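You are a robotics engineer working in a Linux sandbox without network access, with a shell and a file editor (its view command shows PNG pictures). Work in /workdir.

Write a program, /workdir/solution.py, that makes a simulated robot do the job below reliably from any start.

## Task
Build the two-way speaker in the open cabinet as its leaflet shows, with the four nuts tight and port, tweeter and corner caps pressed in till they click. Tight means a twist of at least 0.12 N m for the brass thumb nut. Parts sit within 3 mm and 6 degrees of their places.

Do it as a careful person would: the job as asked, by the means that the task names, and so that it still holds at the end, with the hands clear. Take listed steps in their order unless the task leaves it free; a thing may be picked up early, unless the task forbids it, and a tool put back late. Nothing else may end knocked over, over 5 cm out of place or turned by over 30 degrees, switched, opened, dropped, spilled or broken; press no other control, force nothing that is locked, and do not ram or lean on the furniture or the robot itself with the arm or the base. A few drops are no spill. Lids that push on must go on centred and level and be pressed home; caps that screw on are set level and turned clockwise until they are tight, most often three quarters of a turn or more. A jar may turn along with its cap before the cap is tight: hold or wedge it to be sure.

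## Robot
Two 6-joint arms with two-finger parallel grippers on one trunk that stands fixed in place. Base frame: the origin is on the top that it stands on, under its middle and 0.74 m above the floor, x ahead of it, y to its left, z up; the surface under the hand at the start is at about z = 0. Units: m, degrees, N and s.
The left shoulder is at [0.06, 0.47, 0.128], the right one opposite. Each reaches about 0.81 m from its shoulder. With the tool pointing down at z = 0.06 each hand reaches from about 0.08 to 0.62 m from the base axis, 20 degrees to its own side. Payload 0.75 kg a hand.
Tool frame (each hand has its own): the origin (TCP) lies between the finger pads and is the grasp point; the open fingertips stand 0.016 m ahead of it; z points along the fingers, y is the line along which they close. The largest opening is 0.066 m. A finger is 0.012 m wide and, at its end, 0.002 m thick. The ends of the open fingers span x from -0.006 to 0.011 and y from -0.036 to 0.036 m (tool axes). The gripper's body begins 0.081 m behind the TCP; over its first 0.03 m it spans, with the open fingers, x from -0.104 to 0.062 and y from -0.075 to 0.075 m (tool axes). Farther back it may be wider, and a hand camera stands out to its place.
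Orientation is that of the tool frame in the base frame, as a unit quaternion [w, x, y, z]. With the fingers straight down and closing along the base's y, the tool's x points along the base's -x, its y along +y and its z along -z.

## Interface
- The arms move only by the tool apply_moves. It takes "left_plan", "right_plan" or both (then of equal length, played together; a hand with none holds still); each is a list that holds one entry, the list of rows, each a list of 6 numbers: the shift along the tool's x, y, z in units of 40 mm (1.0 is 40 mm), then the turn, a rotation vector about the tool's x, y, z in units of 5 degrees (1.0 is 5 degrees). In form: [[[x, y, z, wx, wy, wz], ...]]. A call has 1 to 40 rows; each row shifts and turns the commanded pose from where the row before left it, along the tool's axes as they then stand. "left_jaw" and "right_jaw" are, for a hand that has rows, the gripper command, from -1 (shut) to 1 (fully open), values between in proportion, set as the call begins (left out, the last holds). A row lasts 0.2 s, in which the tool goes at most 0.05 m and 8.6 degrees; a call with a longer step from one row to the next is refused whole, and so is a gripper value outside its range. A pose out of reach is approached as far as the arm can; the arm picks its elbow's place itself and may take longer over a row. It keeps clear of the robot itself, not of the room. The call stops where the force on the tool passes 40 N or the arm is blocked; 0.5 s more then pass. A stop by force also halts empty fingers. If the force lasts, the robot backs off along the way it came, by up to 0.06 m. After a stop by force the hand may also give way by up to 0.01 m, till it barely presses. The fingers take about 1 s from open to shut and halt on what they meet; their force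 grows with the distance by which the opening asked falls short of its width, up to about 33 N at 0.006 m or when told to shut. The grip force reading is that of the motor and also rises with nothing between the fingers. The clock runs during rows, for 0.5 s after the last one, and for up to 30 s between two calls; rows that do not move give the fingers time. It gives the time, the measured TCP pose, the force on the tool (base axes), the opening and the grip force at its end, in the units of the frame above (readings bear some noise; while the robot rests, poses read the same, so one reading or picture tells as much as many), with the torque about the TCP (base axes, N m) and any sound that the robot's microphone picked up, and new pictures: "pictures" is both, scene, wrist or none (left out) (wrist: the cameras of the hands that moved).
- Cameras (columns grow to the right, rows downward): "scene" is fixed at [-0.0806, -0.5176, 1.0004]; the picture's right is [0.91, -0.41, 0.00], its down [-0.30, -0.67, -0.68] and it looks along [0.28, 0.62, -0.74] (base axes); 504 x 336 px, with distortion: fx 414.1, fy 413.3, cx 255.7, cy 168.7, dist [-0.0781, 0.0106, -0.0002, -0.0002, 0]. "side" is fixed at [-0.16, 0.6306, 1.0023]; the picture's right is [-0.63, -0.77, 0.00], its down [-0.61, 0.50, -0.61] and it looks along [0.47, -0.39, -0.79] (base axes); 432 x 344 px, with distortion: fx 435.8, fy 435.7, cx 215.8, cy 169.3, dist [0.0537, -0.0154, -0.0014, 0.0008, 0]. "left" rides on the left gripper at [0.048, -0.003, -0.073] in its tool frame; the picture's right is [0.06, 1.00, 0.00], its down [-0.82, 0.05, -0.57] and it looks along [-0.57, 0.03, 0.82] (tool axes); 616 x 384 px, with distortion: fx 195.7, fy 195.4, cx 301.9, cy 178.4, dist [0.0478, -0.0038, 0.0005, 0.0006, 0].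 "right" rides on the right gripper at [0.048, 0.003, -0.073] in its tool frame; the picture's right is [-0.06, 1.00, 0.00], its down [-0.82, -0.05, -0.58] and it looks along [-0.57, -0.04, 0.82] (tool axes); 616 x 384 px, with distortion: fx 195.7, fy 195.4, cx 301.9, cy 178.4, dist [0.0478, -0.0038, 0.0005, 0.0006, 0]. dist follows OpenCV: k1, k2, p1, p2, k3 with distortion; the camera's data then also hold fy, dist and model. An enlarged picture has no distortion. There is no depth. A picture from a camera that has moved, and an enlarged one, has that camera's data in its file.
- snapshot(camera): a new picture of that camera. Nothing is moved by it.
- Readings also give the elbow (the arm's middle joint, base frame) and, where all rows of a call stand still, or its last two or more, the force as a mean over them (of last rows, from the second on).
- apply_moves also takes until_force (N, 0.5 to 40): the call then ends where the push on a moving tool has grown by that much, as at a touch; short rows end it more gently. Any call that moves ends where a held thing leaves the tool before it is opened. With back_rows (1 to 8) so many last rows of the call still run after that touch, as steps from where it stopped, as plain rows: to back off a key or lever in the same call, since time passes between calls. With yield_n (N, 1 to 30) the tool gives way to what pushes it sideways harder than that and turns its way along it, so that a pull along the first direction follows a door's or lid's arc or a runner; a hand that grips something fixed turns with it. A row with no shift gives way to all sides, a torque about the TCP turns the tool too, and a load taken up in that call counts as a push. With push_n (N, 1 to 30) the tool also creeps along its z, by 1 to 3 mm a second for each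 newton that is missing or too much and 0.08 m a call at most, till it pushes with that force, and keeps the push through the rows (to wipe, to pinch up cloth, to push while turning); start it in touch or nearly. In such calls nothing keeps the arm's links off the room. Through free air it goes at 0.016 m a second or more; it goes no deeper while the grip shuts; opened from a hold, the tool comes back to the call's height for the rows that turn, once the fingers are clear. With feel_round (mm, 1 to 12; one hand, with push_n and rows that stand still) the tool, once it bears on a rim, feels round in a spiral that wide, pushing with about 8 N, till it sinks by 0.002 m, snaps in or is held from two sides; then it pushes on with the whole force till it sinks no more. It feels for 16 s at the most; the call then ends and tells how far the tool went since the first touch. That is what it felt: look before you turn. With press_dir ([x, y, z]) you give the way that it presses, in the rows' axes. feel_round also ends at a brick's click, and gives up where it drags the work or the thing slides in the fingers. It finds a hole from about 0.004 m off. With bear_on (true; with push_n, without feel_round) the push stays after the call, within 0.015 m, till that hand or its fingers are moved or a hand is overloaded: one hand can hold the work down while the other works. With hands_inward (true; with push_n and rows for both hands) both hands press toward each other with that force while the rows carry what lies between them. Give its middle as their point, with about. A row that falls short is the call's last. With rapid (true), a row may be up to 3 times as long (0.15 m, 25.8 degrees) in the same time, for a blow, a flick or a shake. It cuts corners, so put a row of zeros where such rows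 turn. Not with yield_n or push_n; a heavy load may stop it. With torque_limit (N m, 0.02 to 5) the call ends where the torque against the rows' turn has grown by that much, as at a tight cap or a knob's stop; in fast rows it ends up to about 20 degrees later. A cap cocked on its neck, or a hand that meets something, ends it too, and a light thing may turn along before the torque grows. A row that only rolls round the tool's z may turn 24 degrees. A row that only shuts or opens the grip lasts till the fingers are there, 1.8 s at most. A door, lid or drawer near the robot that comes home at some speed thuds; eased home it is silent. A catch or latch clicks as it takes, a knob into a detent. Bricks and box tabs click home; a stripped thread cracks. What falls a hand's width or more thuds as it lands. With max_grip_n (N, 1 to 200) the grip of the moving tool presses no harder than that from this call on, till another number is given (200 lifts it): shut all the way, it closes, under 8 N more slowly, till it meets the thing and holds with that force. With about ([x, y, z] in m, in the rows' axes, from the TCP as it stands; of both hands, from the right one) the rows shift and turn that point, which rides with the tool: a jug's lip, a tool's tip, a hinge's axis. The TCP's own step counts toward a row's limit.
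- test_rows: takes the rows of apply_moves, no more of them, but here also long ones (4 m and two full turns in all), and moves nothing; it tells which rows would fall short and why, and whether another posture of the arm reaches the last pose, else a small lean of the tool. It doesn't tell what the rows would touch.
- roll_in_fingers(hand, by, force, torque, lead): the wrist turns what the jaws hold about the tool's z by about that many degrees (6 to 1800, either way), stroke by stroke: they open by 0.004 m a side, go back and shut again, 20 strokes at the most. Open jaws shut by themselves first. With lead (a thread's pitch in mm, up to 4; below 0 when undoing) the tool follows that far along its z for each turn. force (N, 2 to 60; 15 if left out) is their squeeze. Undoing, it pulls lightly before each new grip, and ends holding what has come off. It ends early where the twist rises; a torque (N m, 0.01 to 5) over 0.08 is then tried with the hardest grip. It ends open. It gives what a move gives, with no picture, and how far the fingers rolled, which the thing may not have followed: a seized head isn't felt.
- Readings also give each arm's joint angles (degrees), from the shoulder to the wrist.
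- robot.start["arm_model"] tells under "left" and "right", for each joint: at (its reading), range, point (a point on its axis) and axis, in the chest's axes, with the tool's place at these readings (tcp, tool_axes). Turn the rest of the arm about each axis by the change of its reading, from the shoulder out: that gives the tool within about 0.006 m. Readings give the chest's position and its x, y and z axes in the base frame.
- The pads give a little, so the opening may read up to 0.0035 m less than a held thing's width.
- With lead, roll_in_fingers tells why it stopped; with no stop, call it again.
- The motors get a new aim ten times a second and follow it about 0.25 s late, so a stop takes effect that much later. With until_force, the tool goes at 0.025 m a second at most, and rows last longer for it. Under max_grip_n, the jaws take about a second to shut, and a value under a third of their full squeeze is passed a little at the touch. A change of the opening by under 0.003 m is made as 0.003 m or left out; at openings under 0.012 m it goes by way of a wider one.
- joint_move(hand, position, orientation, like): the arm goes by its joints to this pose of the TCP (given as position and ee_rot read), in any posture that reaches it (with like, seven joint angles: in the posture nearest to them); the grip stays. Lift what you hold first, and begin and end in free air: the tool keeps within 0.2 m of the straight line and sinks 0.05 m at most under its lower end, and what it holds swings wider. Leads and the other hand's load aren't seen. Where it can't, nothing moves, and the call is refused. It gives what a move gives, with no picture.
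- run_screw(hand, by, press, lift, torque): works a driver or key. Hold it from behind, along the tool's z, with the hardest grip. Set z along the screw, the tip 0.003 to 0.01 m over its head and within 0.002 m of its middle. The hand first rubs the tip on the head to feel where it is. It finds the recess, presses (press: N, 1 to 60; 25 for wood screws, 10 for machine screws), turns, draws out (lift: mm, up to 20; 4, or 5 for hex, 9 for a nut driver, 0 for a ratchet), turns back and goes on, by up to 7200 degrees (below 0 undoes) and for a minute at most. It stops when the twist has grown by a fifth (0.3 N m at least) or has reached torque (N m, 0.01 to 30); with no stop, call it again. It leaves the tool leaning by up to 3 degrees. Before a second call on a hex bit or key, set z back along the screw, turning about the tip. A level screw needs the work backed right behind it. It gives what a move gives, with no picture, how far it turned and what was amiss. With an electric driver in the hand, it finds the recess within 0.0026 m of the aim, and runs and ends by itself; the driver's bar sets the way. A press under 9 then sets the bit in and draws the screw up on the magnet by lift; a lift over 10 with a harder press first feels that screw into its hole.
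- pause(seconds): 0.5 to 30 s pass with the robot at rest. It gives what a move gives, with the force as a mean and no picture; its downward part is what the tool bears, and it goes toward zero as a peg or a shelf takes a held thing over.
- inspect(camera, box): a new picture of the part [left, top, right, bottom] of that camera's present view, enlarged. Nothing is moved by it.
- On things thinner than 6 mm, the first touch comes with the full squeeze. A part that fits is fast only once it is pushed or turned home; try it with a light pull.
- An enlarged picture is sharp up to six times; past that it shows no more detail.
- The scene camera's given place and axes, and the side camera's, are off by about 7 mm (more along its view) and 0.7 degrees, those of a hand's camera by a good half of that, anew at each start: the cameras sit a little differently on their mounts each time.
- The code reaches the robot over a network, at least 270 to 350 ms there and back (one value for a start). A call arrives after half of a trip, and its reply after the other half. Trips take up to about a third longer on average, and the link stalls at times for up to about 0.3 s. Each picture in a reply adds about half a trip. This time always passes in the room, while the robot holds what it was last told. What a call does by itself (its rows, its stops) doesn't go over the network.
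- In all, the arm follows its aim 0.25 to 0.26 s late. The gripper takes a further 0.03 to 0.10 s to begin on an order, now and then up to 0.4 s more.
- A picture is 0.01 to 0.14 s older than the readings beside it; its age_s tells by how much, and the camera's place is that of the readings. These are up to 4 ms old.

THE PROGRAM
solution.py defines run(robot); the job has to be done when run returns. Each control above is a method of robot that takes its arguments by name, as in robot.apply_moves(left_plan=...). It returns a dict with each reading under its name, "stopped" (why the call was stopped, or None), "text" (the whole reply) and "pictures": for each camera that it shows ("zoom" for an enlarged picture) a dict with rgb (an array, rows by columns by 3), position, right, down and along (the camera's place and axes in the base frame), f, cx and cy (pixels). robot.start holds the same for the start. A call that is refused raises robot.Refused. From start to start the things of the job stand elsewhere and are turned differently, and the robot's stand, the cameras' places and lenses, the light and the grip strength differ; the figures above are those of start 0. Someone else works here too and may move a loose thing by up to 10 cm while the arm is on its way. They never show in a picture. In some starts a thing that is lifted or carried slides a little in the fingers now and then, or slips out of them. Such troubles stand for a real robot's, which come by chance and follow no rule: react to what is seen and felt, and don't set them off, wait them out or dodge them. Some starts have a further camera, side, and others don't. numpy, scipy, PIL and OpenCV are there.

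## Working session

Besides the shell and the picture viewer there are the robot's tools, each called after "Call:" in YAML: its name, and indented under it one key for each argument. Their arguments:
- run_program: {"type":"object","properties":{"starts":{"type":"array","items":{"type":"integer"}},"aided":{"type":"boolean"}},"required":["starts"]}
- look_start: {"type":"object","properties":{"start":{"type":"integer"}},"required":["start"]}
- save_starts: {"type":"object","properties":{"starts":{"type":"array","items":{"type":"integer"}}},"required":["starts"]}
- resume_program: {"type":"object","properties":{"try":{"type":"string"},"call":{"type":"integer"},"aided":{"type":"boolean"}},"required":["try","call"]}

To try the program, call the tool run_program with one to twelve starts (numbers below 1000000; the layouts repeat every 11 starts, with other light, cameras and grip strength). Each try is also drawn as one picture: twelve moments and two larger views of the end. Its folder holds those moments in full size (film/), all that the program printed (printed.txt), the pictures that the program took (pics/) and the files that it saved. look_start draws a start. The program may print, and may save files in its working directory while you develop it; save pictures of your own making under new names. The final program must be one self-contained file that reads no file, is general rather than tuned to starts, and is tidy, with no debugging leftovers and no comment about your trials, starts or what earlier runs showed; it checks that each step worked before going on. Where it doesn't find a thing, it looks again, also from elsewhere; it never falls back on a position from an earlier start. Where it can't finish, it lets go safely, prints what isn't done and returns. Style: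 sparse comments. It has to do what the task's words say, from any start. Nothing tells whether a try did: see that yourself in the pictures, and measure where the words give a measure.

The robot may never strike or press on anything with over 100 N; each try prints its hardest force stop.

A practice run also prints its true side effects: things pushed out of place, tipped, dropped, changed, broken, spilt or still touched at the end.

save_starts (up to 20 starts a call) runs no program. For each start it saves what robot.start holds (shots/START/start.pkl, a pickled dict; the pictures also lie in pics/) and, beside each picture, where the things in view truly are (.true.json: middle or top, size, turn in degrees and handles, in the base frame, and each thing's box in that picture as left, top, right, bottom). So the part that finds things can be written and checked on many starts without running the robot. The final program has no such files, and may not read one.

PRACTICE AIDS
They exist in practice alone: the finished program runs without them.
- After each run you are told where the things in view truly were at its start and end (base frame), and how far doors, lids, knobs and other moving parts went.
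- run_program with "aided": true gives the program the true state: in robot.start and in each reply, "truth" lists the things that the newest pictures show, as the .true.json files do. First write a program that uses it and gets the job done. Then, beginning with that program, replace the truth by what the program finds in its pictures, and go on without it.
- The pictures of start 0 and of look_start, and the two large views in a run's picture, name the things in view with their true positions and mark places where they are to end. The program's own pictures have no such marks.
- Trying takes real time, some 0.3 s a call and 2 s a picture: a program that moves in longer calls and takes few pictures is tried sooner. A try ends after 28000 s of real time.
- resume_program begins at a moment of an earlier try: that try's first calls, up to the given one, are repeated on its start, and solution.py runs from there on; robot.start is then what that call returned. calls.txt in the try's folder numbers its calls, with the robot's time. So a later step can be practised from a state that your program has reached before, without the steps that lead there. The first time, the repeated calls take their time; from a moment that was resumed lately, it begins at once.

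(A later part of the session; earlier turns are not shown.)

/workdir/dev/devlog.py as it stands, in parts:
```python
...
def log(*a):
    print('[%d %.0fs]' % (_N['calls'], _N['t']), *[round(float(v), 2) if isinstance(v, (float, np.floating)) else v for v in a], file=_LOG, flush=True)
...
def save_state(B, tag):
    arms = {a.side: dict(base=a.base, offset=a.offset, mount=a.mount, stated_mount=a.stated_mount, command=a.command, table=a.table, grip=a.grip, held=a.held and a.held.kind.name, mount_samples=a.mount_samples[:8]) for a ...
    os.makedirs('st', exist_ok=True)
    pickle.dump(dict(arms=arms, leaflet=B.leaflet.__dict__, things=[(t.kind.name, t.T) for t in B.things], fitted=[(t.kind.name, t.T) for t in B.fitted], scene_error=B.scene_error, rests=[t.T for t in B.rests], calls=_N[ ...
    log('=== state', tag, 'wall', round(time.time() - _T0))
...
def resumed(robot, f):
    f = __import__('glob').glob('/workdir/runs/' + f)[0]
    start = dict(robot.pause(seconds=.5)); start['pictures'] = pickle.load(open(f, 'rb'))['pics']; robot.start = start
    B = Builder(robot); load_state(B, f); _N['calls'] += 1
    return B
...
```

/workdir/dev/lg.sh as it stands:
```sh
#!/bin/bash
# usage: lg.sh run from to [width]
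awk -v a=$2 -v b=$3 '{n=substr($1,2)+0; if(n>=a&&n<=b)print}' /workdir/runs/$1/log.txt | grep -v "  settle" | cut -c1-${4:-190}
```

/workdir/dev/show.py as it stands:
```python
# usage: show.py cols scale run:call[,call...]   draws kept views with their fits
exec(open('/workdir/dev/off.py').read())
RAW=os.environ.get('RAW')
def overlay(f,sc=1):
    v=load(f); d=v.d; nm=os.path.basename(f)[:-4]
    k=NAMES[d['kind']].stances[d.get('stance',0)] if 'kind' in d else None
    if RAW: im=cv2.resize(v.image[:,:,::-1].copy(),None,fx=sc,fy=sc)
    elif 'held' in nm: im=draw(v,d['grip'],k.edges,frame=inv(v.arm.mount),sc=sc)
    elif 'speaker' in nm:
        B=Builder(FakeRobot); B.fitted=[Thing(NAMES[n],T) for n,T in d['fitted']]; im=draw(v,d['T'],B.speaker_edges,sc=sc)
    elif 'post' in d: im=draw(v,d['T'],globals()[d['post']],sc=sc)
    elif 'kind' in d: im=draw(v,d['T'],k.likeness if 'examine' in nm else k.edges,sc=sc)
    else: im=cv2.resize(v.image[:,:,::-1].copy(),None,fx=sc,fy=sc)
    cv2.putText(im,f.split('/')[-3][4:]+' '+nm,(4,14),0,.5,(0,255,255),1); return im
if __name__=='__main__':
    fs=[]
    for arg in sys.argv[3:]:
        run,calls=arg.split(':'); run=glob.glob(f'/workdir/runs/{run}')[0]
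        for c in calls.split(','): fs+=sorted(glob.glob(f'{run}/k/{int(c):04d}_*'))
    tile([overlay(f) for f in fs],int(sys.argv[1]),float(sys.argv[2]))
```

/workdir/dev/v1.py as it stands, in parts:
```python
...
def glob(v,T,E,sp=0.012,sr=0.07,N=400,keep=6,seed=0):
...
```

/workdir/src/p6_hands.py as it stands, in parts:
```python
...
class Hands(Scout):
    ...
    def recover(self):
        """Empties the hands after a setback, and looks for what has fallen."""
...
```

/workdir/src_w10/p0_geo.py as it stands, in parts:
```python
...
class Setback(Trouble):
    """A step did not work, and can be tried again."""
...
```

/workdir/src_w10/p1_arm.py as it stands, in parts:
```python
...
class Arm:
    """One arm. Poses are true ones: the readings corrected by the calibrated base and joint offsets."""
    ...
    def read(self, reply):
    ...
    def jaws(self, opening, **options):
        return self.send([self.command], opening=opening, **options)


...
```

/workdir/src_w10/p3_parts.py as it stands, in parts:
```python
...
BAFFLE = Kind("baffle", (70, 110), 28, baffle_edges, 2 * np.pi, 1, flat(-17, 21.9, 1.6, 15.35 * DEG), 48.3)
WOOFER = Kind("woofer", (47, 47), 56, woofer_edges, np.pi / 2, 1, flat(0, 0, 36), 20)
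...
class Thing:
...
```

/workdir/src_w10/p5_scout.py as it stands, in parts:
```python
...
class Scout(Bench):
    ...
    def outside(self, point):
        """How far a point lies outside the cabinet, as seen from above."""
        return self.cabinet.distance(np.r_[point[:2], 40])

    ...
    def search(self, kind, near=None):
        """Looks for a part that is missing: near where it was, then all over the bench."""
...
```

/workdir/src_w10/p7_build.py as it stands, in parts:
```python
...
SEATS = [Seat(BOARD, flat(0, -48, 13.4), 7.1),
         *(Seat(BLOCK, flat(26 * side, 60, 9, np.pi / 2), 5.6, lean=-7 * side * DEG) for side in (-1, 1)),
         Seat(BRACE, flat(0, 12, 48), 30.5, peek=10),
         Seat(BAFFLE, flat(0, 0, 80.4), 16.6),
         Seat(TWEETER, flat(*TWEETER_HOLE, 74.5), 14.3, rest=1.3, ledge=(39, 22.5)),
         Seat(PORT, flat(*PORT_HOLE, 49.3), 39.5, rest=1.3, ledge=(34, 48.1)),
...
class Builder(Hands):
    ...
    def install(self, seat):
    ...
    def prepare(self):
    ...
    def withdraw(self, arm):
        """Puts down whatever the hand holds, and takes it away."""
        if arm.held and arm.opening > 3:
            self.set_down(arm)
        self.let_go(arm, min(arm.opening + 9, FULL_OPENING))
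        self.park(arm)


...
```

```bash
cd /workdir && bash dev/lg.sh 041_start94 205 280 150 | grep -v "~ "; echo; bash dev/lg.sh 041_start94 655 761 150 | grep -v "~ "
```

```text
[205 416s] held brace 1.0 51 [-0.29 -0.95  0.43] [-1.95  0.36 -0.19]
[207 424s] held brace 0.73 37 [ 0.14 -0.2   0.1 ] [0.05 0.84 0.06]
[208 424s] speaker 1.0 1.0 62 [ 0.03 -0.23 -0.01] [ 0.   -0.   -0.06]
[211 428s] held brace 0.71 37 [-0.2   0.17  0.26] [ 0.51 -0.   -0.07]
[221 445s] lower 24.5 [ 0.09 -0.48  2.07] [0.8, -1.7, 2.7] 10.8
[223 445s] held brace 0.76 39 [ 2.97 -0.54  4.1 ] [-0.24 -5.62 -0.62]
[223 445s] not in
[228 452s] held brace 0.92 47 [-3.39  0.48 -1.88] [1.08 7.35 0.67]
[229 452s] speaker 1.0 1.0 61 [-1.04 -0.19 -0.01] [ 0.   -0.    0.17]
[233 458s] held brace 0.92 46 [ 1.94  0.08 -0.74] [-0.21 -0.12  0.08]
[243 477s] lower 24.5 [ 0.02 -1.03  0.58] [-0.7, -1.3, 3.0] 10.8
[244 477s] held brace 0.78 40 [0.19 0.07 0.18] [-0.46 -0.41  0.39]
[245 480s] lower 17.5 [ 0.08 -1.42  0.62] [-0.8, -0.6, 3.8] 10.8
[246 480s] held brace 0.86 44 [-0.    0.02  0.18] [-0.11 -0.19  0.03]
[247 482s] lower 12.5 [ 0.57 -0.96  1.69] [-0.9, 0.2, 3.9] 10.8
[248 484s] lower 0.5 [ 0.8  -0.76  3.46] [-1.1, 1.1, 11.2] 10.8
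[249 486s] lower -2.0 [ 0.93 -0.66  5.93] [-4.7, 1.9, 17.2] 11.1
[249 486s] not in
[253 493s] held brace 0.77 40 [-0.09  0.06 -0.47] [0.05 1.41 0.23]
[254 493s] speaker 1.0 1.0 62 [-2.74 -0.55  0.02] [-0.    0.    0.23]
[258 497s] held brace 0.92 48 [-2.01 -0.14 -1.17] [-0.78 -1.85 -0.1 ]
[268 514s] lower 24.5 [ 0.82 -0.28  1.5 ] [-0.7, -4.1, 3.6] 10.8
[269 514s] held brace 0.75 39 [0.17 0.03 0.15] [-0.25 -0.13  0.2 ]
[270 518s] lower 17.5 [ 0.84 -0.14  2.07] [0.7, -3.0, 4.3] 10.8
[271 518s] held brace 0.9 47 [-0.06  0.11 -0.31] [0.15 1.57 0.2 ]
[272 520s] lower 12.5 [ 0.72 -0.66  1.44] [1.2, -1.5, 3.6] 10.8
[273 522s] lower 0.5 [ 0.6  -0.5   2.57] [1.0, -1.5, 4.0] 10.8
[274 524s] lower -2.0 [ 0.54 -0.47  4.26] [-0.7, -0.2, 6.2] 10.8
[279 530s] speaker 1.0 1.0 79 [-0.93 -0.07 -0.  ] [ 0.   -0.    0.07]
[280 530s] seat both 0.87 [-0.33  0.08  0.  ] 0.87 [-0.12 -0.03 -0.08]
[280 530s] seat brace 0.87 47 [-0.33  0.11  0.  ] [-0.01  0.   -0.11]
[280 530s] === state brace wall 539

[655 1185s] shut 14.9 25.2
[658 1188s] held washer 0.9 35 [0.13 0.16 0.63] [-0.19  0.13 -0.  ]
[660 1193s] held washer 0.97 38 [-0.05  0.03  0.18] [-0.16 -0.04  0.  ]
[661 1193s] speaker 0.81 0.97 145 [0.29 0.   0.  ] [-0.    0.   -0.08]
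[662 1193s] post 0.94 30 [0.44 1.47 0.  ]
[670 1209s] lower 9.6 [-0.07  0.39  5.42] [0.5, -1.3, 11.2] 14.9
[670 1209s] not in
[674 1215s] held washer 0.97 38 [-0.05 -0.01  0.11] [-0.13  0.06  0.  ]
[675 1215s] speaker 0.74 0.89 133 [-0.79 -1.24  0.02] [0.   0.   0.13]
[676 1215s] post 0.91 29 [-1.16 -2.58 -0.  ]
[684 1230s] lower 9.6 [1.87 1.04 7.02] [0.5, -0.2, 10.8] 14.9
[684 1230s] not in
[688 1235s] held washer 0.97 38 [-0.04 -0.01  0.1 ] [-0.11 -0.11  0.  ]
[689 1235s] speaker 0.8 0.99 143 [1.32 2.31 0.01] [ 0.    0.   -0.01]
[690 1235s] post 0.97 31 [0.49 1.4  0.  ]
[701 1256s] lower 9.6 [2.56 1.73 6.67] [1.3, -3.2, 13.5] 14.9
[701 1256s] not in
[705 1262s] held washer 0.97 38 [ 0.02  0.02 -0.1 ] [-0.19  1.99 -0.  ]
[706 1262s] speaker 0.73 0.88 131 [-1.05 -1.46  0.02] [0.   0.   0.13]
[707 1262s] post 0.84 27 [-1.25 -2.59 -0.  ]
[718 1283s] lower 9.6 [2.79 0.85 6.1 ] [1.1, -2.0, 19.1] 14.9
[718 1283s] not in
[721 1287s] SETBACK the washer would not go in
[724 1293s] held washer 0.95 37 [-0.08 -0.02  0.1 ] [0.36 0.87 0.  ]
[726 1297s] set down washer [189.61  30.93   1.57]
[730 1302s] watch 5 0.83 0.89 358 [1.59 2.4  0.  ] [ 0.   -0.    0.02]
[732 1306s] speaker 0.88 0.94 288 [-0.45 -0.1   0.01] [ 0.   -0.    0.06]
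[734 1310s] sight washer 0.97 62 [-0.03  0.38  0.19]
[738 1318s] take washer left spin 0.0 pitch 0.0 skew 0.0 cant 0.0 room 49.37 miss 0.12 high -1.04
[739 1319s] shut 14.9 24.9
[742 1322s] held washer 0.89 34 [0.02 0.14 0.46] [0.09 0.21 0.  ]
[744 1328s] held washer 0.92 36 [-0.05  0.06  0.12] [-0.32 -0.08  0.  ]
[745 1328s] speaker 0.76 0.89 135 [0.34 0.27 0.02] [ 0.   0.  -0.1]
[746 1328s] post 1.0 32 [0.45 1.43 0.  ]
[754 1344s] lower 9.6 [ 0.56 -0.48  2.63] [0.0, -0.2, 3.3] 14.9
[755 1344s] held washer 0.92 36 [-0.03 -0.02  0.07] [-0.17 -0.04  0.  ]
[756 1346s] lower -2.0 [ 0.05 -0.38  3.79] [0.5, -1.3, 3.1] 14.9
[760 1351s] speaker 0.77 0.97 121 [-0.41 -1.43  0.01] [-0.    0.    0.03]
[761 1351s] seat both 0.97 [0.61 1.   0.  ] 0.95 [0.51 0.98 0.36]
[761 1351s] seat washer 0.97 62 [0.61 1.   0.  ] [-0. -0.  0.]
[761 1351s] === state washer wall 1566
```

```bash
cd /workdir && python3 dev/show.py 3 .8 041_start94:662,676,690,707,746,661 && echo ok; grep -h "\] post" runs/041_*/log.txt runs/036_*/log.txt runs/033_*/log.txt | python3 -c "
import sys,re,numpy as np
R=[]
for l in sys.stdin:
    m=re.search(r'post (\S+) (\S+) \[(.*)\]',l); R.append([float(m[1]),float(m[2])]+[float(x) for x in m[3].split()])
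R=np.array(R); n=np.hypot(R[:,2],R[:,3]); print(len(R),np.percentile(n,[50,90,97,99,100]),np.percentile(R[:,0],[1,5,50])); print(R[n>1.8])"
```

```text
ok
453 [0.93171884 1.5771887  2.04246156 2.47164115 3.07210026] [0.78 0.81 1.  ]
[[ 0.91 29.   -1.16 -2.58 -0.  ]
 [ 0.84 27.   -1.25 -2.59 -0.  ]
 [ 1.   32.    1.98  0.87  0.  ]
 [ 0.95 35.    0.77  2.09  0.  ]
 [ 1.   32.   -0.52 -1.77  0.  ]
 [ 1.   32.   -0.73 -1.84  0.  ]
 [ 0.97 36.   -0.1   2.35  0.  ]
 [ 0.95 35.    0.94  2.45  0.  ]
 [ 1.   32.    1.82  0.88  0.  ]
 [ 1.   32.    2.03  0.4   0.  ]
 [ 1.   37.    2.15 -0.55  0.  ]
 [ 1.   32.    1.75  0.46  0.  ]
 [ 1.   32.    2.03  0.93  0.  ]
 [ 1.   32.    0.72  1.72  0.  ]
 [ 0.91 29.    0.76  1.76 -0.  ]
 [ 1.   32.    1.94  0.92  0.  ]
 [ 1.   32.    0.76  1.66  0.  ]
 [ 1.   32.    1.76  0.73  0.  ]
 [ 0.78 25.   -1.73 -1.14 -0.  ]
 [ 1.   32.    2.27  1.27  0.  ]
 [ 0.78 25.    1.03  1.5  -0.  ]
 [ 0.78 25.   -2.27  2.07 -0.  ]
 [ 0.95 35.   -0.59  2.04  0.  ]
 [ 1.   32.    1.92 -0.17  0.  ]]
```

View /tmp/m.png

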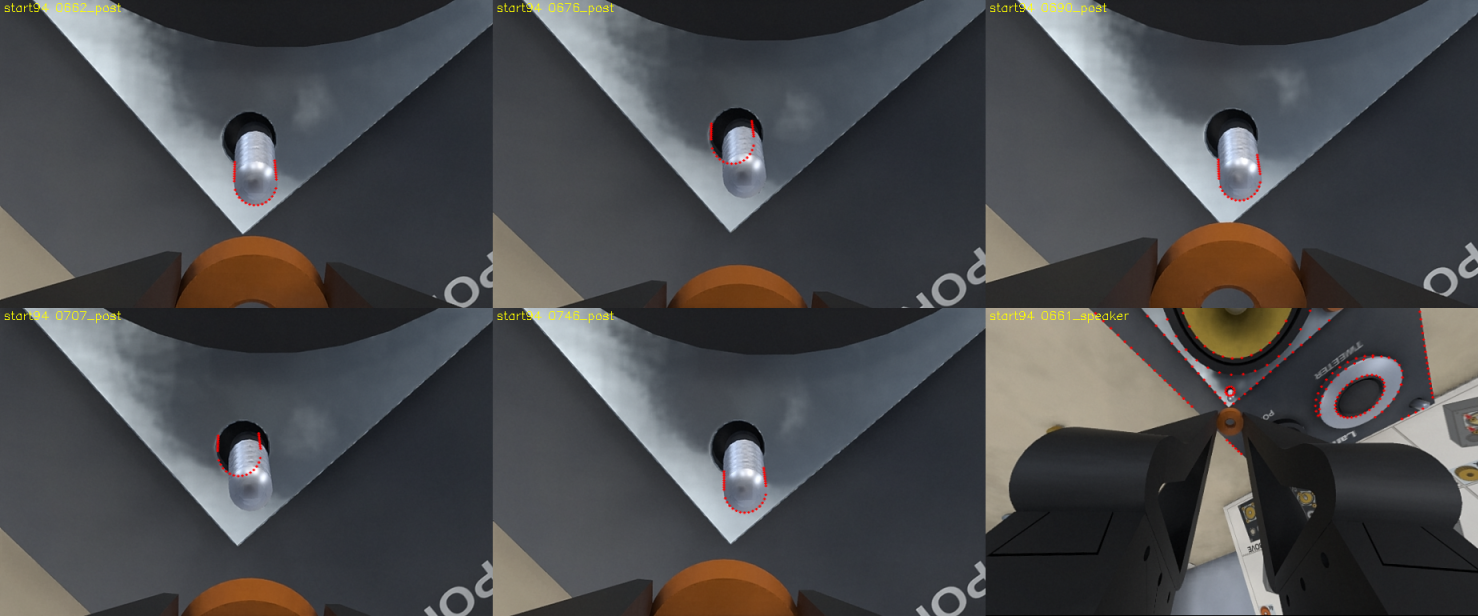

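```bash
cd /workdir && cat dev/fall.py && cat build.sh && ls runs/041_start9[569]/st runs/041_start102/st && cat src/p4_bench.py
```

```text
def main(robot):
    f, n = open('/workdir/dev/resume.txt').read().split()
    if f == '-': B = Builder(robot); B.prepare(); save_state(B, 'survey')
    else: B = resumed(robot, f)
    rnd = np.random.default_rng(int(robot.start['left_position'][1] * 1e4 + robot.start['right_position'][2] * 1e7) % 100000)
    bring_over, done = Builder.bring_over, set()
    def s(B, seat):
        spin = bring_over(B, seat)
        if id(seat) in done or seat.kind in (BAFFLE,): return spin
        done.add(id(seat)); arm = B.left
        h = rnd.uniform(seat.entry + 8, B.height_over(seat)); off = np.r_[rnd.normal(size=2) * (1.5 if B.has(BAFFLE) or seat.kind is BRACE else 4), 0]
        arm.line(shifted(B.aim(seat, spin, h), off), 6)
        thing, arm.held = arm.held, None
        arm.jaws(arm.opening + 8); arm.line(shifted(arm.tool, UP * (depth(seat.kind) + 6)), 8); arm.held = thing
        log('DROPPED', seat.kind.name, h, off)
        raise Setback('test drop')
    Builder.bring_over = s
    try:
        for seat in SEATS[len(B.fitted):int(n)]:
            B.install(seat); save_state(B, seat.kind.name.split()[-1])
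        print('DONE')
    except Trouble as t:
        log('TROUBLE', t); print('TROUBLE', len(B.fitted), t)
    finally: Builder.bring_over = bring_over
    B.withdraw(B.left); B.withdraw(B.right)
#!/bin/bash
cd /workdir; cat src/p*.py dev/devlog.py dev/$1.py > solution.py; python3 -m py_compile solution.py
runs/041_start102/st:
0063_survey.pkl
0091_crossover.pkl
0122_block.pkl
0169_block.pkl
0211_brace.pkl
0237_baffle.pkl
0297_tweeter.pkl
0368_port.pkl
0403_woofer.pkl
0432_washer.pkl
0485_washer.pkl
0529_washer.pkl
0579_washer.pkl
0660_nut.pkl
0747_nut.pkl
0837_nut.pkl
0930_nut.pkl
0971_cap.pkl
1011_cap.pkl
1050_cap.pkl
1086_cap.pkl

runs/041_start95/st:
0059_survey.pkl
0087_crossover.pkl
0143_block.pkl
0217_block.pkl
0258_brace.pkl
0284_baffle.pkl
0340_tweeter.pkl
0411_port.pkl
0446_woofer.pkl
0475_washer.pkl
0522_washer.pkl
0551_washer.pkl
0604_washer.pkl
0700_nut.pkl
0791_nut.pkl
0885_nut.pkl
0979_nut.pkl
1025_cap.pkl
1071_cap.pkl
1110_cap.pkl
1161_cap.pkl

runs/041_start96/st:
0059_survey.pkl
0111_crossover.pkl
0146_block.pkl
0206_block.pkl
0244_brace.pkl
0273_baffle.pkl
0333_tweeter.pkl
0407_port.pkl
0436_woofer.pkl
0465_washer.pkl
0497_washer.pkl
0546_washer.pkl
0578_washer.pkl
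0664_nut.pkl
0738_nut.pkl
0841_nut.pkl
0938_nut.pkl
0981_cap.pkl
1018_cap.pkl
1057_cap.pkl
1102_cap.pkl

runs/041_start99/st:
0059_survey.pkl
0088_crossover.pkl
0117_block.pkl
0151_block.pkl
0186_brace.pkl
0214_baffle.pkl
0288_tweeter.pkl
0337_port.pkl
0375_woofer.pkl
0404_washer.pkl
0430_washer.pkl
0487_washer.pkl
0516_washer.pkl
0586_nut.pkl
0662_nut.pkl
0735_nut.pkl
0827_nut.pkl
0864_cap.pkl
0901_cap.pkl
0948_cap.pkl
1004_cap.pkl

# ---------------------------------------------------------------- moving and looking about the bench

GAZE = 12 * DEG
FIXTURES = [Thing(Kind("mast", 45., 900), flat(0, 0))] + [
    Thing(Kind("arm base", radius, height), flat(60, y))
    for y in (-470, 470) for radius, height in ((118., 70), (90., 180))]
OTHER_KIT = Thing(Kind("other kit", (300, 300), 55), flat(400, -470))


def hand_points(opening, bulk=0.):
    """Points on the gripper, in the tool's frame: fingers, rail, cameras and wrist. bulk widens the body."""
    points = []
    for up in (0, 6, 13, 21, 30, 42, 55, 68, 82):
        front, back = min(8.3 + .2 * up, 20), max(-1.8 - .45 * up, -31)
        points += [(x, side * (opening / 2 + y), TIP - up) for side in (-1, 1) for y in (0, min(1.6 + .46 * up, 28))
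                   for x in (back, (back + front) / 2, front)]
    points += [(x, y, z) for x in (-22 - .6 * bulk, 22 + .6 * bulk) for y in (-80, -54, -27, 0, 27, 54, 80)
               for z in (-78, -102)]
    points += [(x, y * (22 + bulk), z) for x, z in ((-42, -83), (-62, -100), (-83, -91), (-104, -82), (-116, -107))
               for y in (-1, -.5, 0, .5, 1)]
    points += [(x, y, z) for x, z in ((42, -72), (53, -62), (66, -74)) for y in (-13, 13)]
    points += [(x, y, z) for x, y in outline(42 + .5 * bulk, count=8) for z in (-130, -170, -215)]
    return np.array(points, float)


class Leaflet:
    """The tent card behind the cabinet. T is the middle of its front edge."""
    LEAN = 29 * DEG

    def __init__(self):
        self.T, self.half = flat(530, 240), 280.

    def distance(self, points):
        x, y, z = np.moveaxis(app(inv(self.T), points), -1, 0)
        beyond = np.stack([z * np.sin(self.LEAN) - x * np.cos(self.LEAN), abs(y) - self.half, z - 285])
        return norm(np.moveaxis(np.maximum(beyond, 0), 0, -1)) + np.minimum(beyond.max(0), 0)

    def covers(self, point):
        x, y, _ = app(inv(self.T), point)
        return x > -5 and abs(y) < self.half

    def find(self, views):
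        """Its pale face tells where it stands along the bench, and its edges how far back."""
        slope = turn(1, self.LEAN) @ UP
        lines = np.array([(x, 0, 0) + up * slope for x in (535, 555) for up in (6, 14)])
        face = lattice((0, -120), (1, 620), 4) + lines[:, None]
        pale = np.sum([painted(view, face, view.arm.table, [PAPER]) for view in views], 0).max(0)
        middle = face[0, np.convolve(np.sign(pale), np.ones(105), "same").argmax(), 1]
        edges = np.vstack([segment((0, -205, 1), (0, 205, 1), slope, -YELLOWER, 60)] +
                          [segment((0, y, 1), (0, y, 1) + 150 * slope, (0, -np.sign(y), 0), -YELLOWER, 25)
                           for y in (-210, 210)])
        found = max((fit(views, lambda eye: edges, flat(x, middle + y), [20, 8, .5, .002, .04, .03], 10)
                     for x in (530, 545, 560) for y in (-12, 0, 12)), key=lambda found: found.count)
        log('leaflet', middle, found.share, found.count, found.T[:3, 3], yaw_of(found.T) / DEG)
        self.T, self.half = (found.T, 211.) if found.share > .35 else (flat(530, middle), 225.)


class Bench:
    """Both arms, and what is known of the things around them."""

    def __init__(self, robot):
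        self.robot = robot
        self.left, self.right = Arm(robot, "left"), Arm(robot, "right")
        self.cabinet = Thing(CABINET, np.eye(4))
        self.things, self.leaflet = [self.cabinet], Leaflet()
        self.fitted, self.rests, self.traces, self.scene_error = [], [], [], None
        self.upset, self.seat_ways = set(), []

    def room(self, points, things):
        """Distance from each point to the nearest of these things and of the fixtures."""
        return np.min([thing.distance(points) for thing in [self.leaflet] + FIXTURES + things], 0)

    def clearance(self, arm, poses, opening=None):
        points = hand_points(arm.opening if opening is None else opening)
        if arm.held:
            points = np.r_[points, arm.held.corners(arm.grip)]
        swept = np.array([app(T, points) for T in poses])
        return min(self.room(swept, self.things + [OTHER_KIT]).min(), swept[..., 2].min())

    def raised(self, arm, T, height):
        above = shifted(T, UP * max(height - T[2, 3], 0))
        inward = -turn(2, arm.bearing(T[:3, 3]))[:, 0]
        for pull in range(0, 150, 6):
            if arm.reaches(shifted(above, pull * inward)):
                return shifted(above, pull * inward)
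        return T

    def travel(self, arm, goal, **options):
        """Goes up as far as needed, across, and down to the goal."""
        start, best = arm.tool, None
        for height in (0, 70, 100, 130, 160, 190, 230, 280):
            a, b = self.raised(arm, start, height), self.raised(arm, goal, height)
            qa, qb = arm.joints(a), arm.joints(b)
            way = [arm.place(qa + (qb - qa) * t) for t in np.linspace(0, 1, 16)]
            length = sum(norm(A[:3, 3] - B[:3, 3]) for A, B in zip(way, way[1:]))
            swing = sum(norm(gap(A, B)[3:]) for A, B in zip(way, way[1:]))
            spare = self.clearance(arm, way, max(arm.opening, options.get("opening", 0)))
            spare -= min(22, 3 + length / 4 + 30 * swing)
            if best is None or spare > best[0] + 1:
                best = spare, a, b, qa, qb, length, swing
            if spare > 0:
                break
        _, a, b, qa, qb, length, swing = best
        rows = int(max(length / (24 if arm.held else 32), swing / (5.8 * DEG))) + 2
        path = [arm.joints(T) for T in between(start, a, 20)] if norm(gap(start, a)) > 1 else []
        path += [qa + (qb - qa) * (t - np.sin(2 * np.pi * t) / 16) for t in np.arange(1, rows + 1) / rows]
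        path += [arm.joints(T) for T in between(b, goal, 18)] if norm(gap(b, goal)) > 1 else []
        if arm.drive(path, **{"rest": 2, **options}):
            raise Setback(f"the {arm.side} arm was stopped on its way")

    def vantage(self, arm, target, distance, heading, lean=(0, 0)):
        """A pose from which the hand's camera looks at a point, as nearly from the wanted side as it can."""
        outward = turn(2, arm.bearing(target))[:, 0]
        for extra in np.r_[0:62:4, -8:-40:-8] * DEG:
            for more in (0, 40, 80):
                ray = unit(np.r_[lean, -1] + np.tan(extra) * outward)
                R = rot(unit(np.cross(-UP, ray)) * np.arccos(-ray[2])) @ downward(heading, GAZE)
                T = pose(target - (distance + more) * ray - R @ arm.mount[:3, 3], R)
                if arm.reaches(T, 4 * DEG) and self.clearance(arm, [T], FULL_OPENING) > 25:
                    return T
        return None

    def look(self, arm, points=None, margin=1.15):
        """A picture by the hand's camera (without an arm, by the fixed one), enlarged round any given points."""
        camera, box = arm.side if arm else "scene", None
        if points is not None:
            wide = View(self.robot.start["pictures"][camera])
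            pixels = np.clip(wide.project(app(inv(arm.tool @ arm.mount if arm else wide.eye), points)), 0, wide.size)
            extent = wide.size * max(((pixels.max(0) - pixels.min(0)) * margin / wide.size).max(), 1 / 5.9)
            if extent[0] < .7 * wide.size[0]:
                corner = np.clip((pixels.max(0) + pixels.min(0) - extent) / 2, 0, wide.size - extent)
                box = [int(v) for v in np.r_[corner, corner + extent]]
        reply = self.robot.inspect(camera=camera, box=box) if box else self.robot.snapshot(camera=camera)
        return View(next(iter(reply["pictures"].values())), arm)

    def park(self, arm):
        rest = pose((300, 480 * arm.sign, 250), downward(0))
        if norm(arm.tool[:3, 3] - rest[:3, 3]) > 30:
            self.travel(arm, rest)

    def use(self, arm):
        """Gets the other arm out of the way."""
        self.park(self.right if arm is self.left else self.left)

    # The readings are off by some degrees per joint. Pictures of the cabinet and of the fingers tell by how much.

    def calibration_poses(self, arm):
        target = app(self.cabinet.T, (0, 0, 70))
        bearing = arm.bearing(target)
        side, out = turn(2, bearing)[:2, 1], turn(2, bearing)[:2, 0]
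        if arm is self.left:
            plan = [(0, 280, 0, 0), (-65, 210, .25, 0), (-140, 200, 0, -.2), (-80, 270, -.3, .2), (0, 180, 0, -.15),
                    (70, 230, -.25, .15), (140, 200, .1, 0), (60, 200, .3, .35)]
        else:
            plan = [(0, 340, 0, .3), (-70, 300, .3, .5), (-125, 300, -.3, .8), (0, 420, -.4, 1.2), (70, 290, -.3, .5),
                    (125, 320, .3, .8), (20, 250, .1, 1.1)]
        poses = [self.vantage(arm, target, distance, bearing + roll * DEG, a * side + b * out)
                 for roll, distance, a, b in plan]
        return [T for T in poses if T is not None]

    def calibrate(self):
        for attempt in range(3):
            sightings = []
            for arm in (self.left, self.right):
                self.sight_cabinet(arm, sightings)
                self.park(arm)
            for _ in range(3):
                counts = [sum(view.arm is arm and not own for view, own, _ in sightings)
                          for arm in (self.left, self.right)]
                if counts[0] < 6 or counts[1] < 4:
                    break
                misfits = self.adjust(sightings)
                if misfits.max() < 5:
                    return
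                del sightings[misfits.argmax()]
            self.find_cabinet()
        raise Trouble("the arms could not be calibrated on the cabinet")

    def sight_cabinet(self, arm, sightings):
        good = 0
        self.use(arm)
        for number, T in enumerate(self.calibration_poses(arm)):
            self.travel(arm, T, opening=(66, 30, 66, 48)[number % 4], pictures="wrist")
            wide = View(arm.reply["pictures"][arm.side], arm)
            fingers = locate([wide], finger_edges(arm.opening), np.eye(4), [2, 2, 4, .01, .01, .02], 2,
                             [inv(arm.mount)])
            if fingers.share > .6:
                sightings.append((wide, True, Fit(inv(arm.mount) @ fingers.T, information=fingers.information)))
            doubt = (1, .4, .25, .15)[min(good, 3)]
            found = self.free_fit(wide, self.cabinet.T, doubt)
            if found.share < .6 and doubt < 1:
                found = self.free_fit(wide, self.cabinet.T, 1)
            if found.share < .6:
                continue
            close = self.look(arm, self.cabinet.corners(wide.eye @ found.T), 1.05)
            found = fit([close], cabinet_edges, found.T, [9, 9, 9, .1, .1, .1], 2, [np.eye(4)])
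            log('cal', arm.side, number, 'fingers', round(fingers.share, 2), 'cab', round(found.share, 2), found.count)
            if found.share > .6:
                sightings.append((close, False, found))
                good += 1
                if good < 4:
                    self.adjust(sightings)

    def free_fit(self, view, guess, doubt):
        """The cabinet in the camera's frame, with little trust in where the camera is."""
        spread = np.array([22, 22, 10, .07, .07, .08]) * doubt
        fits = [locate([view], cabinet_edges, guess @ flat(0, 0, 0, half), spread, 5, [inv(view.eye)])
                for half in ((0, np.pi) if doubt == 1 else (0,))]
        fits = [fit([view], cabinet_edges, inv(view.eye) @ f.T, [30, 30, 30, .2, .2, .2], 3, [np.eye(4)]) for f in fits]
        return max(fits, key=lambda found: found.count)

    def adjust(self, sightings):
        """Solves for both arms' errors and the cabinet's pose. Returns each sighting's misfit."""
        arms = [self.left, self.right]
        floor = np.diag(np.array([.25, .25, .25, .07 * DEG, .07 * DEG, .07 * DEG]) ** 2)
        terms = []
        for view, own, found in sightings:
            scatter = np.linalg.inv(found.information + np.diag([1e-3] * 3 + [10] * 3)) + floor
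            terms.append((arms.index(view.arm), view.q, own, found.T, np.linalg.cholesky(np.linalg.inv(scatter)).T))
        view, _, found = next(sighting for sighting in sightings if not sighting[1])
        standing = levelled(view.eye @ found.T)
        per_arm = np.r_[np.array([.8, .4, .4, 3, 3, 3]) * DEG, 5, 5, 1, .2 * DEG, .2 * DEG, 0, 4, 4, 6, [.5 * DEG] * 3]
        spread = np.r_[per_arm, per_arm, 300, 300, 0, 0, 0, 1]

        def apply(x):
            x = x * spread
            for arm, own in zip(arms, x[:36].reshape(2, 3, 6)):
                arm.offset, arm.mount = own[0], nudged(arm.stated_mount, own[2])
                arm.base = nudged(pose(arm.shoulder), own[1]) @ pose(-arm.shoulder)
            self.cabinet.T = nudged(standing, x[36:])

        def misfit(x):
            apply(x)
            out = [x]
            for k, q, own, seen, weight in terms:
                arm = arms[k]
                expected = inv(arm.mount) if own else inv(arm.place(q) @ arm.mount) @ self.cabinet.T
                out.append(weight @ gap(seen, expected))
            return np.concatenate(out)

        answer = least_squares(misfit, np.zeros(len(spread)), method="lm", ftol=1e-4)
        apply(answer.x)
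        misfits = norm(answer.fun[len(spread):].reshape(-1, 6))
        log('adj', misfits.max(), self.cabinet.T[:3, 3], yaw_of(self.cabinet.T) / DEG)
        return misfits
```

```bash
cd /workdir && python3 - <<'E'
import glob,re,collections
C=collections.Counter(); n=0
for f in sorted(glob.glob('runs/02[68]_*/log.txt')+glob.glob('runs/03[036]_*/log.txt')+glob.glob('runs/041_*/log.txt')):
    L=open(f).read().splitlines(); n+=1
    for i,l in enumerate(L):
        if 'SETBACK' in l:
            c=int(re.match(r'\[(\d+)',l)[1]); t=int(re.match(r'\[\d+ (\d+)',l)[1])
            j=max([k for k in range(i) if '] shut' in L[k]],default=0)
            t0=int(re.match(r'\[\d+ (\d+)',L[j])[1]); c0=int(re.match(r'\[(\d+)',L[j])[1])
            msg=l.split('SETBACK')[1].strip()
            if 'slipped' in msg or 'not where' in msg or 'gone' in msg or 'lost' in msg: print(f[5:-8],c,msg,'| calls after shut',c-c0,'secs',t-t0)
            C[re.sub(r'the (damping block|crossover|brace|baffle|tweeter|port|woofer|washer|thumb nut|corner cap)',r'\1',msg)]+=1
print(n); 
for k,v in C.most_common(): print(v,k)
E
```

```text
026_start50 261 the baffle slipped out of the fingers | calls after shut 4 secs 6
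028_start41 294 the tweeter slipped out of the fingers | calls after shut 2 secs 3
028_start41 342 the tweeter slipped out of the fingers | calls after shut 4 secs 8
028_start48 664 the thumb nut slipped out of the fingers | calls after shut 4 secs 6
028_start902 463 the washer slipped out of the fingers | calls after shut 4 secs 9
030_start61 293 the baffle slipped out of the fingers | calls after shut 4 secs 6
030_start66 205 the baffle slipped out of the fingers | calls after shut 2 secs 3
030_start66 277 the tweeter slipped out of the fingers | calls after shut 2 secs 3
033_start77 385 the port slipped out of the fingers | calls after shut 4 secs 8
033_start78 439 the washer slipped out of the fingers | calls after shut 4 secs 11
033_start80 100 the crossover slipped out of the fingers | calls after shut 4 secs 5
033_start80 850 the thumb nut slipped out of the fingers | calls after shut 3 secs 4
033_start80 878 the thumb nut slipped out of the fingers | calls after shut 4 secs 8
036_start91 71 the crossover is not where it was in the fingers | calls after shut 5 secs 11
036_start91 73 the crossover slipped out of the fingers | calls after shut 7 secs 17
036_start92 68 the crossover slipped out of the fingers | calls after shut 2 secs 3
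036_start92 93 the crossover slipped out of the fingers | calls after shut 8 secs 15
041_start98 129 the damping block slipped out of the fingers | calls after shut 5 secs 10
041_start99 448 the washer slipped out of the fingers | calls after shut 5 secs 10
70
10 washer could not be lined up with its place
9 brace hangs askew in the fingers
7 washer hangs askew in the fingers
4 crossover slipped out of the fingers
3 brace did not come to sit in its place
3 baffle slipped out of the fingers
3 tweeter slipped out of the fingers
3 thumb nut slipped out of the fingers
3 washer slipped out of the fingers
3 damping block hangs askew in the fingers
2 the left arm was stopped on its way
2 the right arm was stopped on its way
2 tweeter could not be lined up with its place
1 damping block did not come to sit in its place
1 baffle would not go in
1 brace would not go in
1 port slipped out of the fingers
1 tweeter would not go in
1 crossover is not where it was in the fingers
1 the place of corner cap is out of reach
1 washer would not go in
1 damping block slipped out of the fingers
```

```bash
cd /workdir && cat dev/drop.py; grep -l "DROPPED woofer\|DROPPED baffle" runs/*/log.txt | head -30; for r in 026_start50 030_start61 030_start66; do echo == $r; grep -A12 "baffle slipped" runs/$r/log.txt | grep -v "~ " | cut -c1-170; tail -2 runs/$r/printed.txt; done
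```

```text
def main(robot):
    import copy
    B = Builder(robot); B.prepare(); save_state(B, 'survey')
    rnd = np.random.default_rng(int(robot.start['left_position'][1] * 1e4 + robot.start['right_position'][2] * 1e7) % 100000)
    kinds = [NUT, CAP, BRACE, PORT, TWEETER, BLOCK]
    order = [kinds[i] for i in rnd.permutation(6)]
    order = [BRACE] + [k for k in order if k is not BRACE] + [PORT, CAP, BRACE, NUT]
    arm = B.left
    for kind in order:
        if _N['calls'] > 800: break
        try:
            B.upset.discard(kind)
            B.seat_ways = [(s, 0.) for s in kind.turns()]
            B.fetch(kind)
            others = B.loose(kind); count = kind.count; kind.count = 1
            decoy = copy.copy(kind); decoy.part = decoy
            for t in others: t.kind = decoy
            # a roomy place, the hand tipped the other way
            grid = lattice((200, -40), (480, 500), 20).reshape(-1, 3)
            room = np.minimum(B.room(grid + 4 * UP, B.things + B.rests), B.cabinet.distance(grid + 4 * UP) - 40)
            pitch, h = rnd.uniform(28, 42) * DEG, rnd.uniform(45, 80) + kind.height / 2
            T = None
            for k in np.argsort(-room)[:60]:
                for yaw in rnd.permutation(12) * 30 * DEG:
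                    U = pose(grid[k] + UP * (h + 16), downward(yaw) @ turn(0, pitch + (kind is BLOCK) * .25))
                    if T is None and arm.reaches(U, 5 * DEG) and B.clearance(arm, [U], 66) > 5: T = U
            B.travel(arm, T)
            arm.jaws(66); arm.held = None
            robot.pause(seconds=1.)
            log('DROPPED', kind.name, T[:3, 3], pitch / DEG)
            c0 = _N['calls']
            B.seat_ways = [(s, 0.) for s in kind.turns()]
            try:
                B.search(kind, T[:3, 3])
                B.fetch(kind)
                log('RIGHTED', kind.name, _N['calls'] - c0)
                B.set_down(arm)
                B.examine(B.loose(kind)[0])
            finally:
                kind.count = count
                for t in others: t.kind = kind
        except Trouble as t:
            log('TROUBLE', kind.name, t)
            try: B.recover()
            except Trouble as t: log('TROUBLE2', t)
        save_state(B, 'drop')
    B.withdraw(B.left); B.withdraw(B.right)
runs/040_start86/log.txt
== 026_start50
[261 496s] SETBACK the baffle slipped out of the fingers
[264 501s] identify baffle [(2.37, array([256., 343.]))]
[266 503s] watch 5 0.71 133 [ 1.1   0.38 -0.01] [-0.    0.    0.52]
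[268 507s] speaker 0.92 137 [-0.67 -0.16 -0.  ] [-0.   -0.   -0.02]
[269 507s] watch 3 0.66 135 [ 0.62  0.01 -0.01] [-0.    0.    0.14]
[271 512s] sight baffle 0.92 98 [ 0.71  0.05 -0.38]
[275 519s]   settle [0.5  0.1  0.16] [ 0.09  0.1  -0.06 -0.01  0.18 -0.09] [ 27.75  -7.55 140.27  -2.67  48.19 -23.47]
[275 519s] take baffle left spin 0.0 pitch 0.0 room 18.88 miss 0.51 high -0.16
[276 521s] shut 47.6 32.9
[279 524s] held baffle 0.89 65 [2.7  0.46 0.13] [-0.18  0.12  2.62]
[281 529s] held baffle 0.89 65 [ 0.02 -0.05 -0.06] [ 0.01  0.07 -0.01]
[282 529s] watch 5 0.58 67 [ 0.44  0.7  -0.  ] [-0.   -0.    0.04]
[285 536s]   settle [-0.88  1.57  0.26] [-0.01  0.14 -0.14  0.2  -0.25  0.01] [ 40.14  14.27  93.2   -2.64  72.42 -34.41]
The speaker is built.
== 030_start61
[293 567s] SETBACK the baffle slipped out of the fingers
[296 572s] identify baffle [(2.39, array([254., 342.]))]
[298 574s] watch 5 0.95 0.95 175 [1.25 0.44 0.  ] [0.  0.  0.6]
[300 578s] speaker 0.99 1.0 135 [ 0.12 -0.74 -0.01] [-0.    0.    0.02]
[301 578s] watch 3 0.95 0.96 176 [-0.02  0.78  0.  ] [ 0.    0.   -0.03]
[303 583s] sight baffle 0.82 89 [0.24 0.31 0.1 ]
[307 591s]   settle [0.2  0.35 0.91] [ 0.05  0.09  0.14  0.08 -0.31 -0.26] [ 27.94  -8.2  141.02  -2.21  47.71 -22.  ]
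[307 591s] take baffle left spin 0.0 pitch 0.0 room 20.83 miss 0.4 high -0.91
[308 593s] shut 48.4 33.0
[311 596s] held baffle 0.89 63 [ 2.82  0.42 -0.65] [0.59 0.05 2.44]
[313 602s] held baffle 0.87 62 [0.02 0.06 0.04] [-0.09  0.09 -0.02]
[314 602s] watch 5 0.86 0.93 75 [ 0.1   0.14 -0.  ] [-0.  0.  0.]
[317 609s]   settle [ 0.27  0.07 -0.39] [-0.05  0.07 -0.16  0.16  0.28  0.02] [ 40.15  14.73  92.45  -1.92  73.32 -34.9 ]
The speaker is built.
== 030_start66
[205 413s] SETBACK the baffle slipped out of the fingers
[208 420s] identify baffle [(2.45, array([385., 510.]))]
[210 422s] watch 5 0.92 0.93 183 [ 0.05 -0.01 -0.01] [-0.   -0.   -0.02]
[212 426s] speaker 0.98 1.0 122 [-0.06 -0.73 -0.  ] [-0.    0.   -0.04]
[213 426s] watch 3 0.91 0.92 182 [ 0.02  0.75 -0.01] [-0.   -0.    0.04]
[215 434s] sight baffle 0.85 74 [-0.21  0.16  0.22]
[219 441s]   settle [-0.52 -0.56 -0.27] [-0.06 -0.05  0.01 -0.01 -0.15 -0.1 ] [-13.93  12.28 115.88   8.79  52.01  84.42]
[219 441s] take baffle left spin 180.0 pitch 0.0 room 30.85 miss 0.76 high 0.27
[220 443s] shut 47.6 32.5
[223 446s] held baffle 0.91 48 [ 2.31  0.49 -0.72] [0.64 0.9  2.65]
[225 453s] held baffle 0.81 44 [-0.   -0.05 -0.  ] [ 0.03  0.02 -0.03]
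[226 453s] watch 5 0.74 0.87 93 [ 0.    0.15 -0.  ] [ 0.    0.   -0.09]
[229 459s]   settle [ 0.05 -0.81  0.59] [-0.01 -0.    0.1  -0.15 -0.12 -0.39] [ 22.55   4.83 105.93   1.3   67.78 120.63]
The speaker is built.
```

```bash
cd /workdir && cat > dev/carry.py <<'E'
def main(robot):
    f, n, names = open('/workdir/dev/resume.txt').read().split()
    if f == '-': B = Builder(robot); B.prepare(); save_state(B, 'survey')
    else: B = resumed(robot, f)
    rnd = np.random.default_rng(int(robot.start['left_position'][1] * 1e4 + robot.start['right_position'][2] * 1e7) % 100000)
    left = {k.split(':')[0]: int(k.split(':')[1]) for k in names.split(',')}
    bring_over, drive, armed = Builder.bring_over, Arm.drive, []
    def d(arm, path, **o):
        if not armed: return drive(arm, path, **o)
        armed.pop()
        k = int(rnd.uniform(.15, 1) * len(path)) + 1
        drive(arm, path[:k])
        thing, arm.held = arm.held, None
        arm.jaws(arm.opening + 7); robot.pause(seconds=1.); arm.held = thing
        log('DROPPED', thing.kind.name, k, len(path), (arm.tool @ arm.grip)[:3, 3], 'outside', B.outside((arm.tool @ arm.grip)[:3, 3]))
        raise Setback('test drop')
    def s(B, seat):
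        name = seat.kind.name.split()[-1]
        if left.get(name, 0) > 0 and (seat.kind.count == 1 or id(seat) not in done):
            left[name] -= 1; armed.append(1); done.add(id(seat))
        return bring_over(B, seat)
    done = set()
    Builder.bring_over, Arm.drive = s, d
    try:
        for seat in SEATS[len(B.fitted):int(n)]:
            try: B.install(seat)
            except Trouble as t:
                if seat.kind in (BAFFLE, WOOFER): raise
                log('TROUBLE', t); print('TROUBLE', seat.kind.name, t); B.recover(); B.fitted.append(Thing(seat.kind, seat.T))
                B.things = [x for x in B.things if x.kind.part is not seat.kind or seat.kind.count > 1]
            save_state(B, seat.kind.name.split()[-1])
        print('DONE')
    except Trouble as t:
        log('TROUBLE', t); print('TROUBLE', len(B.fitted), t)
    finally: Builder.bring_over, Arm.drive = bring_over, drive
    B.withdraw(B.left); B.withdraw(B.right)
E
echo "- 20 crossover:2,baffle:1,woofer:2,washer:2,nut:2,cap:2" > dev/resume.txt; ./build.sh carry; cat src/p3b_spots.py
```

```text
# ---------------------------------------------------------------- finding things by their colours

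# A paint is a range of lightness, red over green and green over blue, all as logarithms relative to the table.
WOOD = (-1.3, .05, .11), (.5, .25, .42)
DARK = (-9, -.2, -.3), (-.45, .02, -.04)
GREY = (-.5, -.17, -.32), (.5, -.03, -.11)
WHITE = (-.02, -.1, -.14), (.8, .02, -.025)
PAPER = (-.7, -.3, -.4), (.8, .02, -.035)
GREEN = (-1.5, -2, -.2), (.3, -.17, .6)
BRASS = (-1, -.12, .33), (.6, .21, 2)
ORANGE = (-1, .23, .1), (.6, 1, 2)
BEECH = (-.8, .11, .1), (.3, .23, .36)
GLARE = (.12, -.16, -.05), (.9, .2, .6)
SHADOW = (-9, -1, -1), (-.35, 1, 2)


def outline(shape, at=(0, 0), count=16):
    return rim(shape, 0, ANY, at, count)[:, :2]


HOLES = np.vstack([outline(33., WOOFER_HOLE), outline(10., TWEETER_HOLE, 8), outline(10., PORT_HOLE, 8)])
FLANGE = np.array([(a * x, b * y) for a in (-1, 1) for b in (-1, 1) for x, y in ((43, 30), (30, 43))])

# A pattern is a list of terms: paints, whether they must be there or not, a height, and points at that height.
PATTERNS = {
    CABINET: [([WOOD], 1, 80, np.r_[outline((62, 102), count=48), outline((35, 70), count=24)]),
              ([WOOD], -1, 80, outline((84, 124), count=48))],
    BOARD: [([GREEN], 1, 2, np.array([(x, y) for x in (-10, 0, 10) for y in (-24, 24)] +
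                                     [(x, y) for x in (-42, 42) for y in (-8, 8)])),
            ([GREEN], -1, 2, outline((52, 34), count=32)), ([DARK, GREY], 1, 24, outline(11.))],
    BLOCK: [([WHITE], 1, 30, np.r_[outline((28, 16), count=24), outline((16, 6))]),
            ([WHITE], -1, 30, outline((41, 29), count=32))],
    BRACE: [([BEECH], 1, 30, outline((55, 2), count=48)), ([BEECH], -1, 30, outline((68, 24), count=48))],
    BAFFLE: [([DARK], 1, 20, np.r_[outline((65, 105), count=48), outline(46., WOOFER_HOLE)]), ([DARK], -1, 20, HOLES),
             ([DARK], -1, 20, outline((78, 118), count=48))],
    TWEETER: [([GREY], 1, 22, outline(20.)), ([DARK], 1, 25, outline(8.)), ([GREY], -1, 22, outline(33.))],
    PORT: [([DARK], 1, 48, np.r_[outline(18.), outline(13.)]), ([DARK], -1, 48, outline(27.))],
    WOOFER: [([BRASS], 1, 42, outline(26.)), ([DARK], 1, 49, outline(38.)),
             ([GREY, WHITE], 1, 45, FLANGE)],
    WASHER: [([ORANGE], 1, 5, outline(5.6)), ([ORANGE], -1, 5, outline(12.5))],
    NUT: [([BRASS, GLARE], 1, 12, outline(7.)), ([BRASS], -1, 12, outline(17.)),
          ([SHADOW, BRASS], 1, 12, np.zeros((1, 2)))],
    CAP: [([GREY], 1, 13, np.r_[outline(6.), outline(2.5, count=4)]), ([GREY, DARK], -1, 13, outline(16.))],
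}
PATTERNS.update({
    stance: [(paints, 1, .6 * stance.height, outline(np.multiply(stance.shape, .5))),
             (paints, -1, .6 * stance.height, outline(np.add(stance.shape, 7 + stance.height / 4)))]
    for part, paints in ((BLOCK, [WHITE]), (BRACE, [BEECH]), (TWEETER, [GREY, DARK]), (PORT, [DARK]),
                         (NUT, [BRASS]), (CAP, [GREY])) for stance in part.stances[1:] if stance.height < 50})
WORKSPACE = (-20, -230), (730, 680)


def shades(colours):
    r, g, b = np.moveaxis(np.log(colours + 8), -1, 0)
    return np.stack([(r + g + b) / 3, r - g, g - b], -1)


def painted(view, points, table, paints):
    """How well each point's colour fits one of the paints, from -1 to 1. Glare may clip a warm colour to white."""
    X = app(inv(view.eye), points)
    colours = view.sample(view.project(X), .8)
    clipped = np.clip((colours[..., 1:] - 238) / 14, 0, 1)
    shade = shades(colours) - table
    guesses = shade, shade + .6 * table * np.concatenate([np.zeros_like(shade[..., :1]), clipped], -1)
    inside = [(np.minimum(guess - low, high - guess) / (.1, .02, .025)).min(-1)
              for low, high in paints for guess in guesses]
    return np.clip(np.max(inside, 0), -1, 1) * view.shows(X)


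def lattice(low, high, step):
    xs, ys = (np.arange(a, b, step, dtype=np.float32) for a, b in zip(low, high))
    return np.stack(np.meshgrid(xs, ys, np.float32(0), indexing="ij"), -1)[:, :, 0]


def table_shade(views):
    """The most common colour of the bench in these pictures."""
    grid = lattice((60, -200), (540, 420), 6)
    seen = []
    for view in views:
        X = app(inv(view.eye), grid)
        seen.append(shades(view.sample(view.project(X), .8))[view.shows(X)])
    seen = np.concatenate(seen)
    scaled = seen[::len(seen) // 1500 + 1] / [.22, .025, .035]
    near = norm(scaled[:, None] - scaled) < 1
    lit = scaled[:, 0] > np.median(scaled[:, 0]) - .5
    return scaled[near[(near.sum(1) * lit).argmax()]].mean(0) * [.22, .025, .035]


def spots(view, table, kind, area=WORKSPACE, lift=0., most=8):
    """Where the kind's pattern shows in a picture: scores up to 1 and poses, the best first."""
    step = 2 if np.max(kind.shape) < 65 else 4
    margin = np.max(kind.shape) + 24
    low, high = np.array(area[0]) - margin, np.array(area[1]) + margin
    coarse = lattice(low, high, 20)
    coarse = coarse[view.shows(app(inv(view.eye), coarse + UP * lift))]
    if len(coarse) < 2:
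        return []
    grid, layers = lattice(np.maximum(coarse.min(0)[:2] - 20, low), np.minimum(coarse.max(0)[:2] + 20, high), step), []
    for paints, sign, z, _ in PATTERNS[kind]:
        layers.append((sign * painted(view, grid + UP * (z + lift), table, paints)).astype(np.float32))
    yaws = np.arange(0, kind.period, min(6 / np.max(kind.shape), .2) * step / 2) if kind.period else [0.]
    scores = []
    for yaw in yaws:
        terms = []
        for layer, (_, _, _, points) in zip(layers, PATTERNS[kind]):
            cells = np.rint(points @ turn(2, yaw)[:2, :2].T / step).astype(int)
            reach = abs(cells).max()
            kernel = np.zeros((2 * reach + 1,) * 2, np.float32)
            np.add.at(kernel, tuple((cells + reach).T), 1 / len(cells))
            terms.append(cv2.filter2D(layer, -1, kernel, borderType=cv2.BORDER_CONSTANT))
        scores.append((np.mean(terms, 0) + np.min(terms, 0)) / 2)
    best = np.max(scores, 0) * ((grid[..., :2] > area[0]) & (grid[..., :2] < area[1])).all(-1)
    found = []
    while len(found) < most and best.max() > .2:
        i, j = np.unravel_index(best.argmax(), best.shape)
        near = norm(grid - grid[i, j]) < 1.5 * np.min(kind.shape) + 8
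        x, y, _ = grid[near & (best > best[i, j] - .04)].mean(0)
        found.append((best[i, j], flat(x, y, lift, yaws[np.argmax([score[i, j] for score in scores])])))
        best[near] = 0
    return found
```

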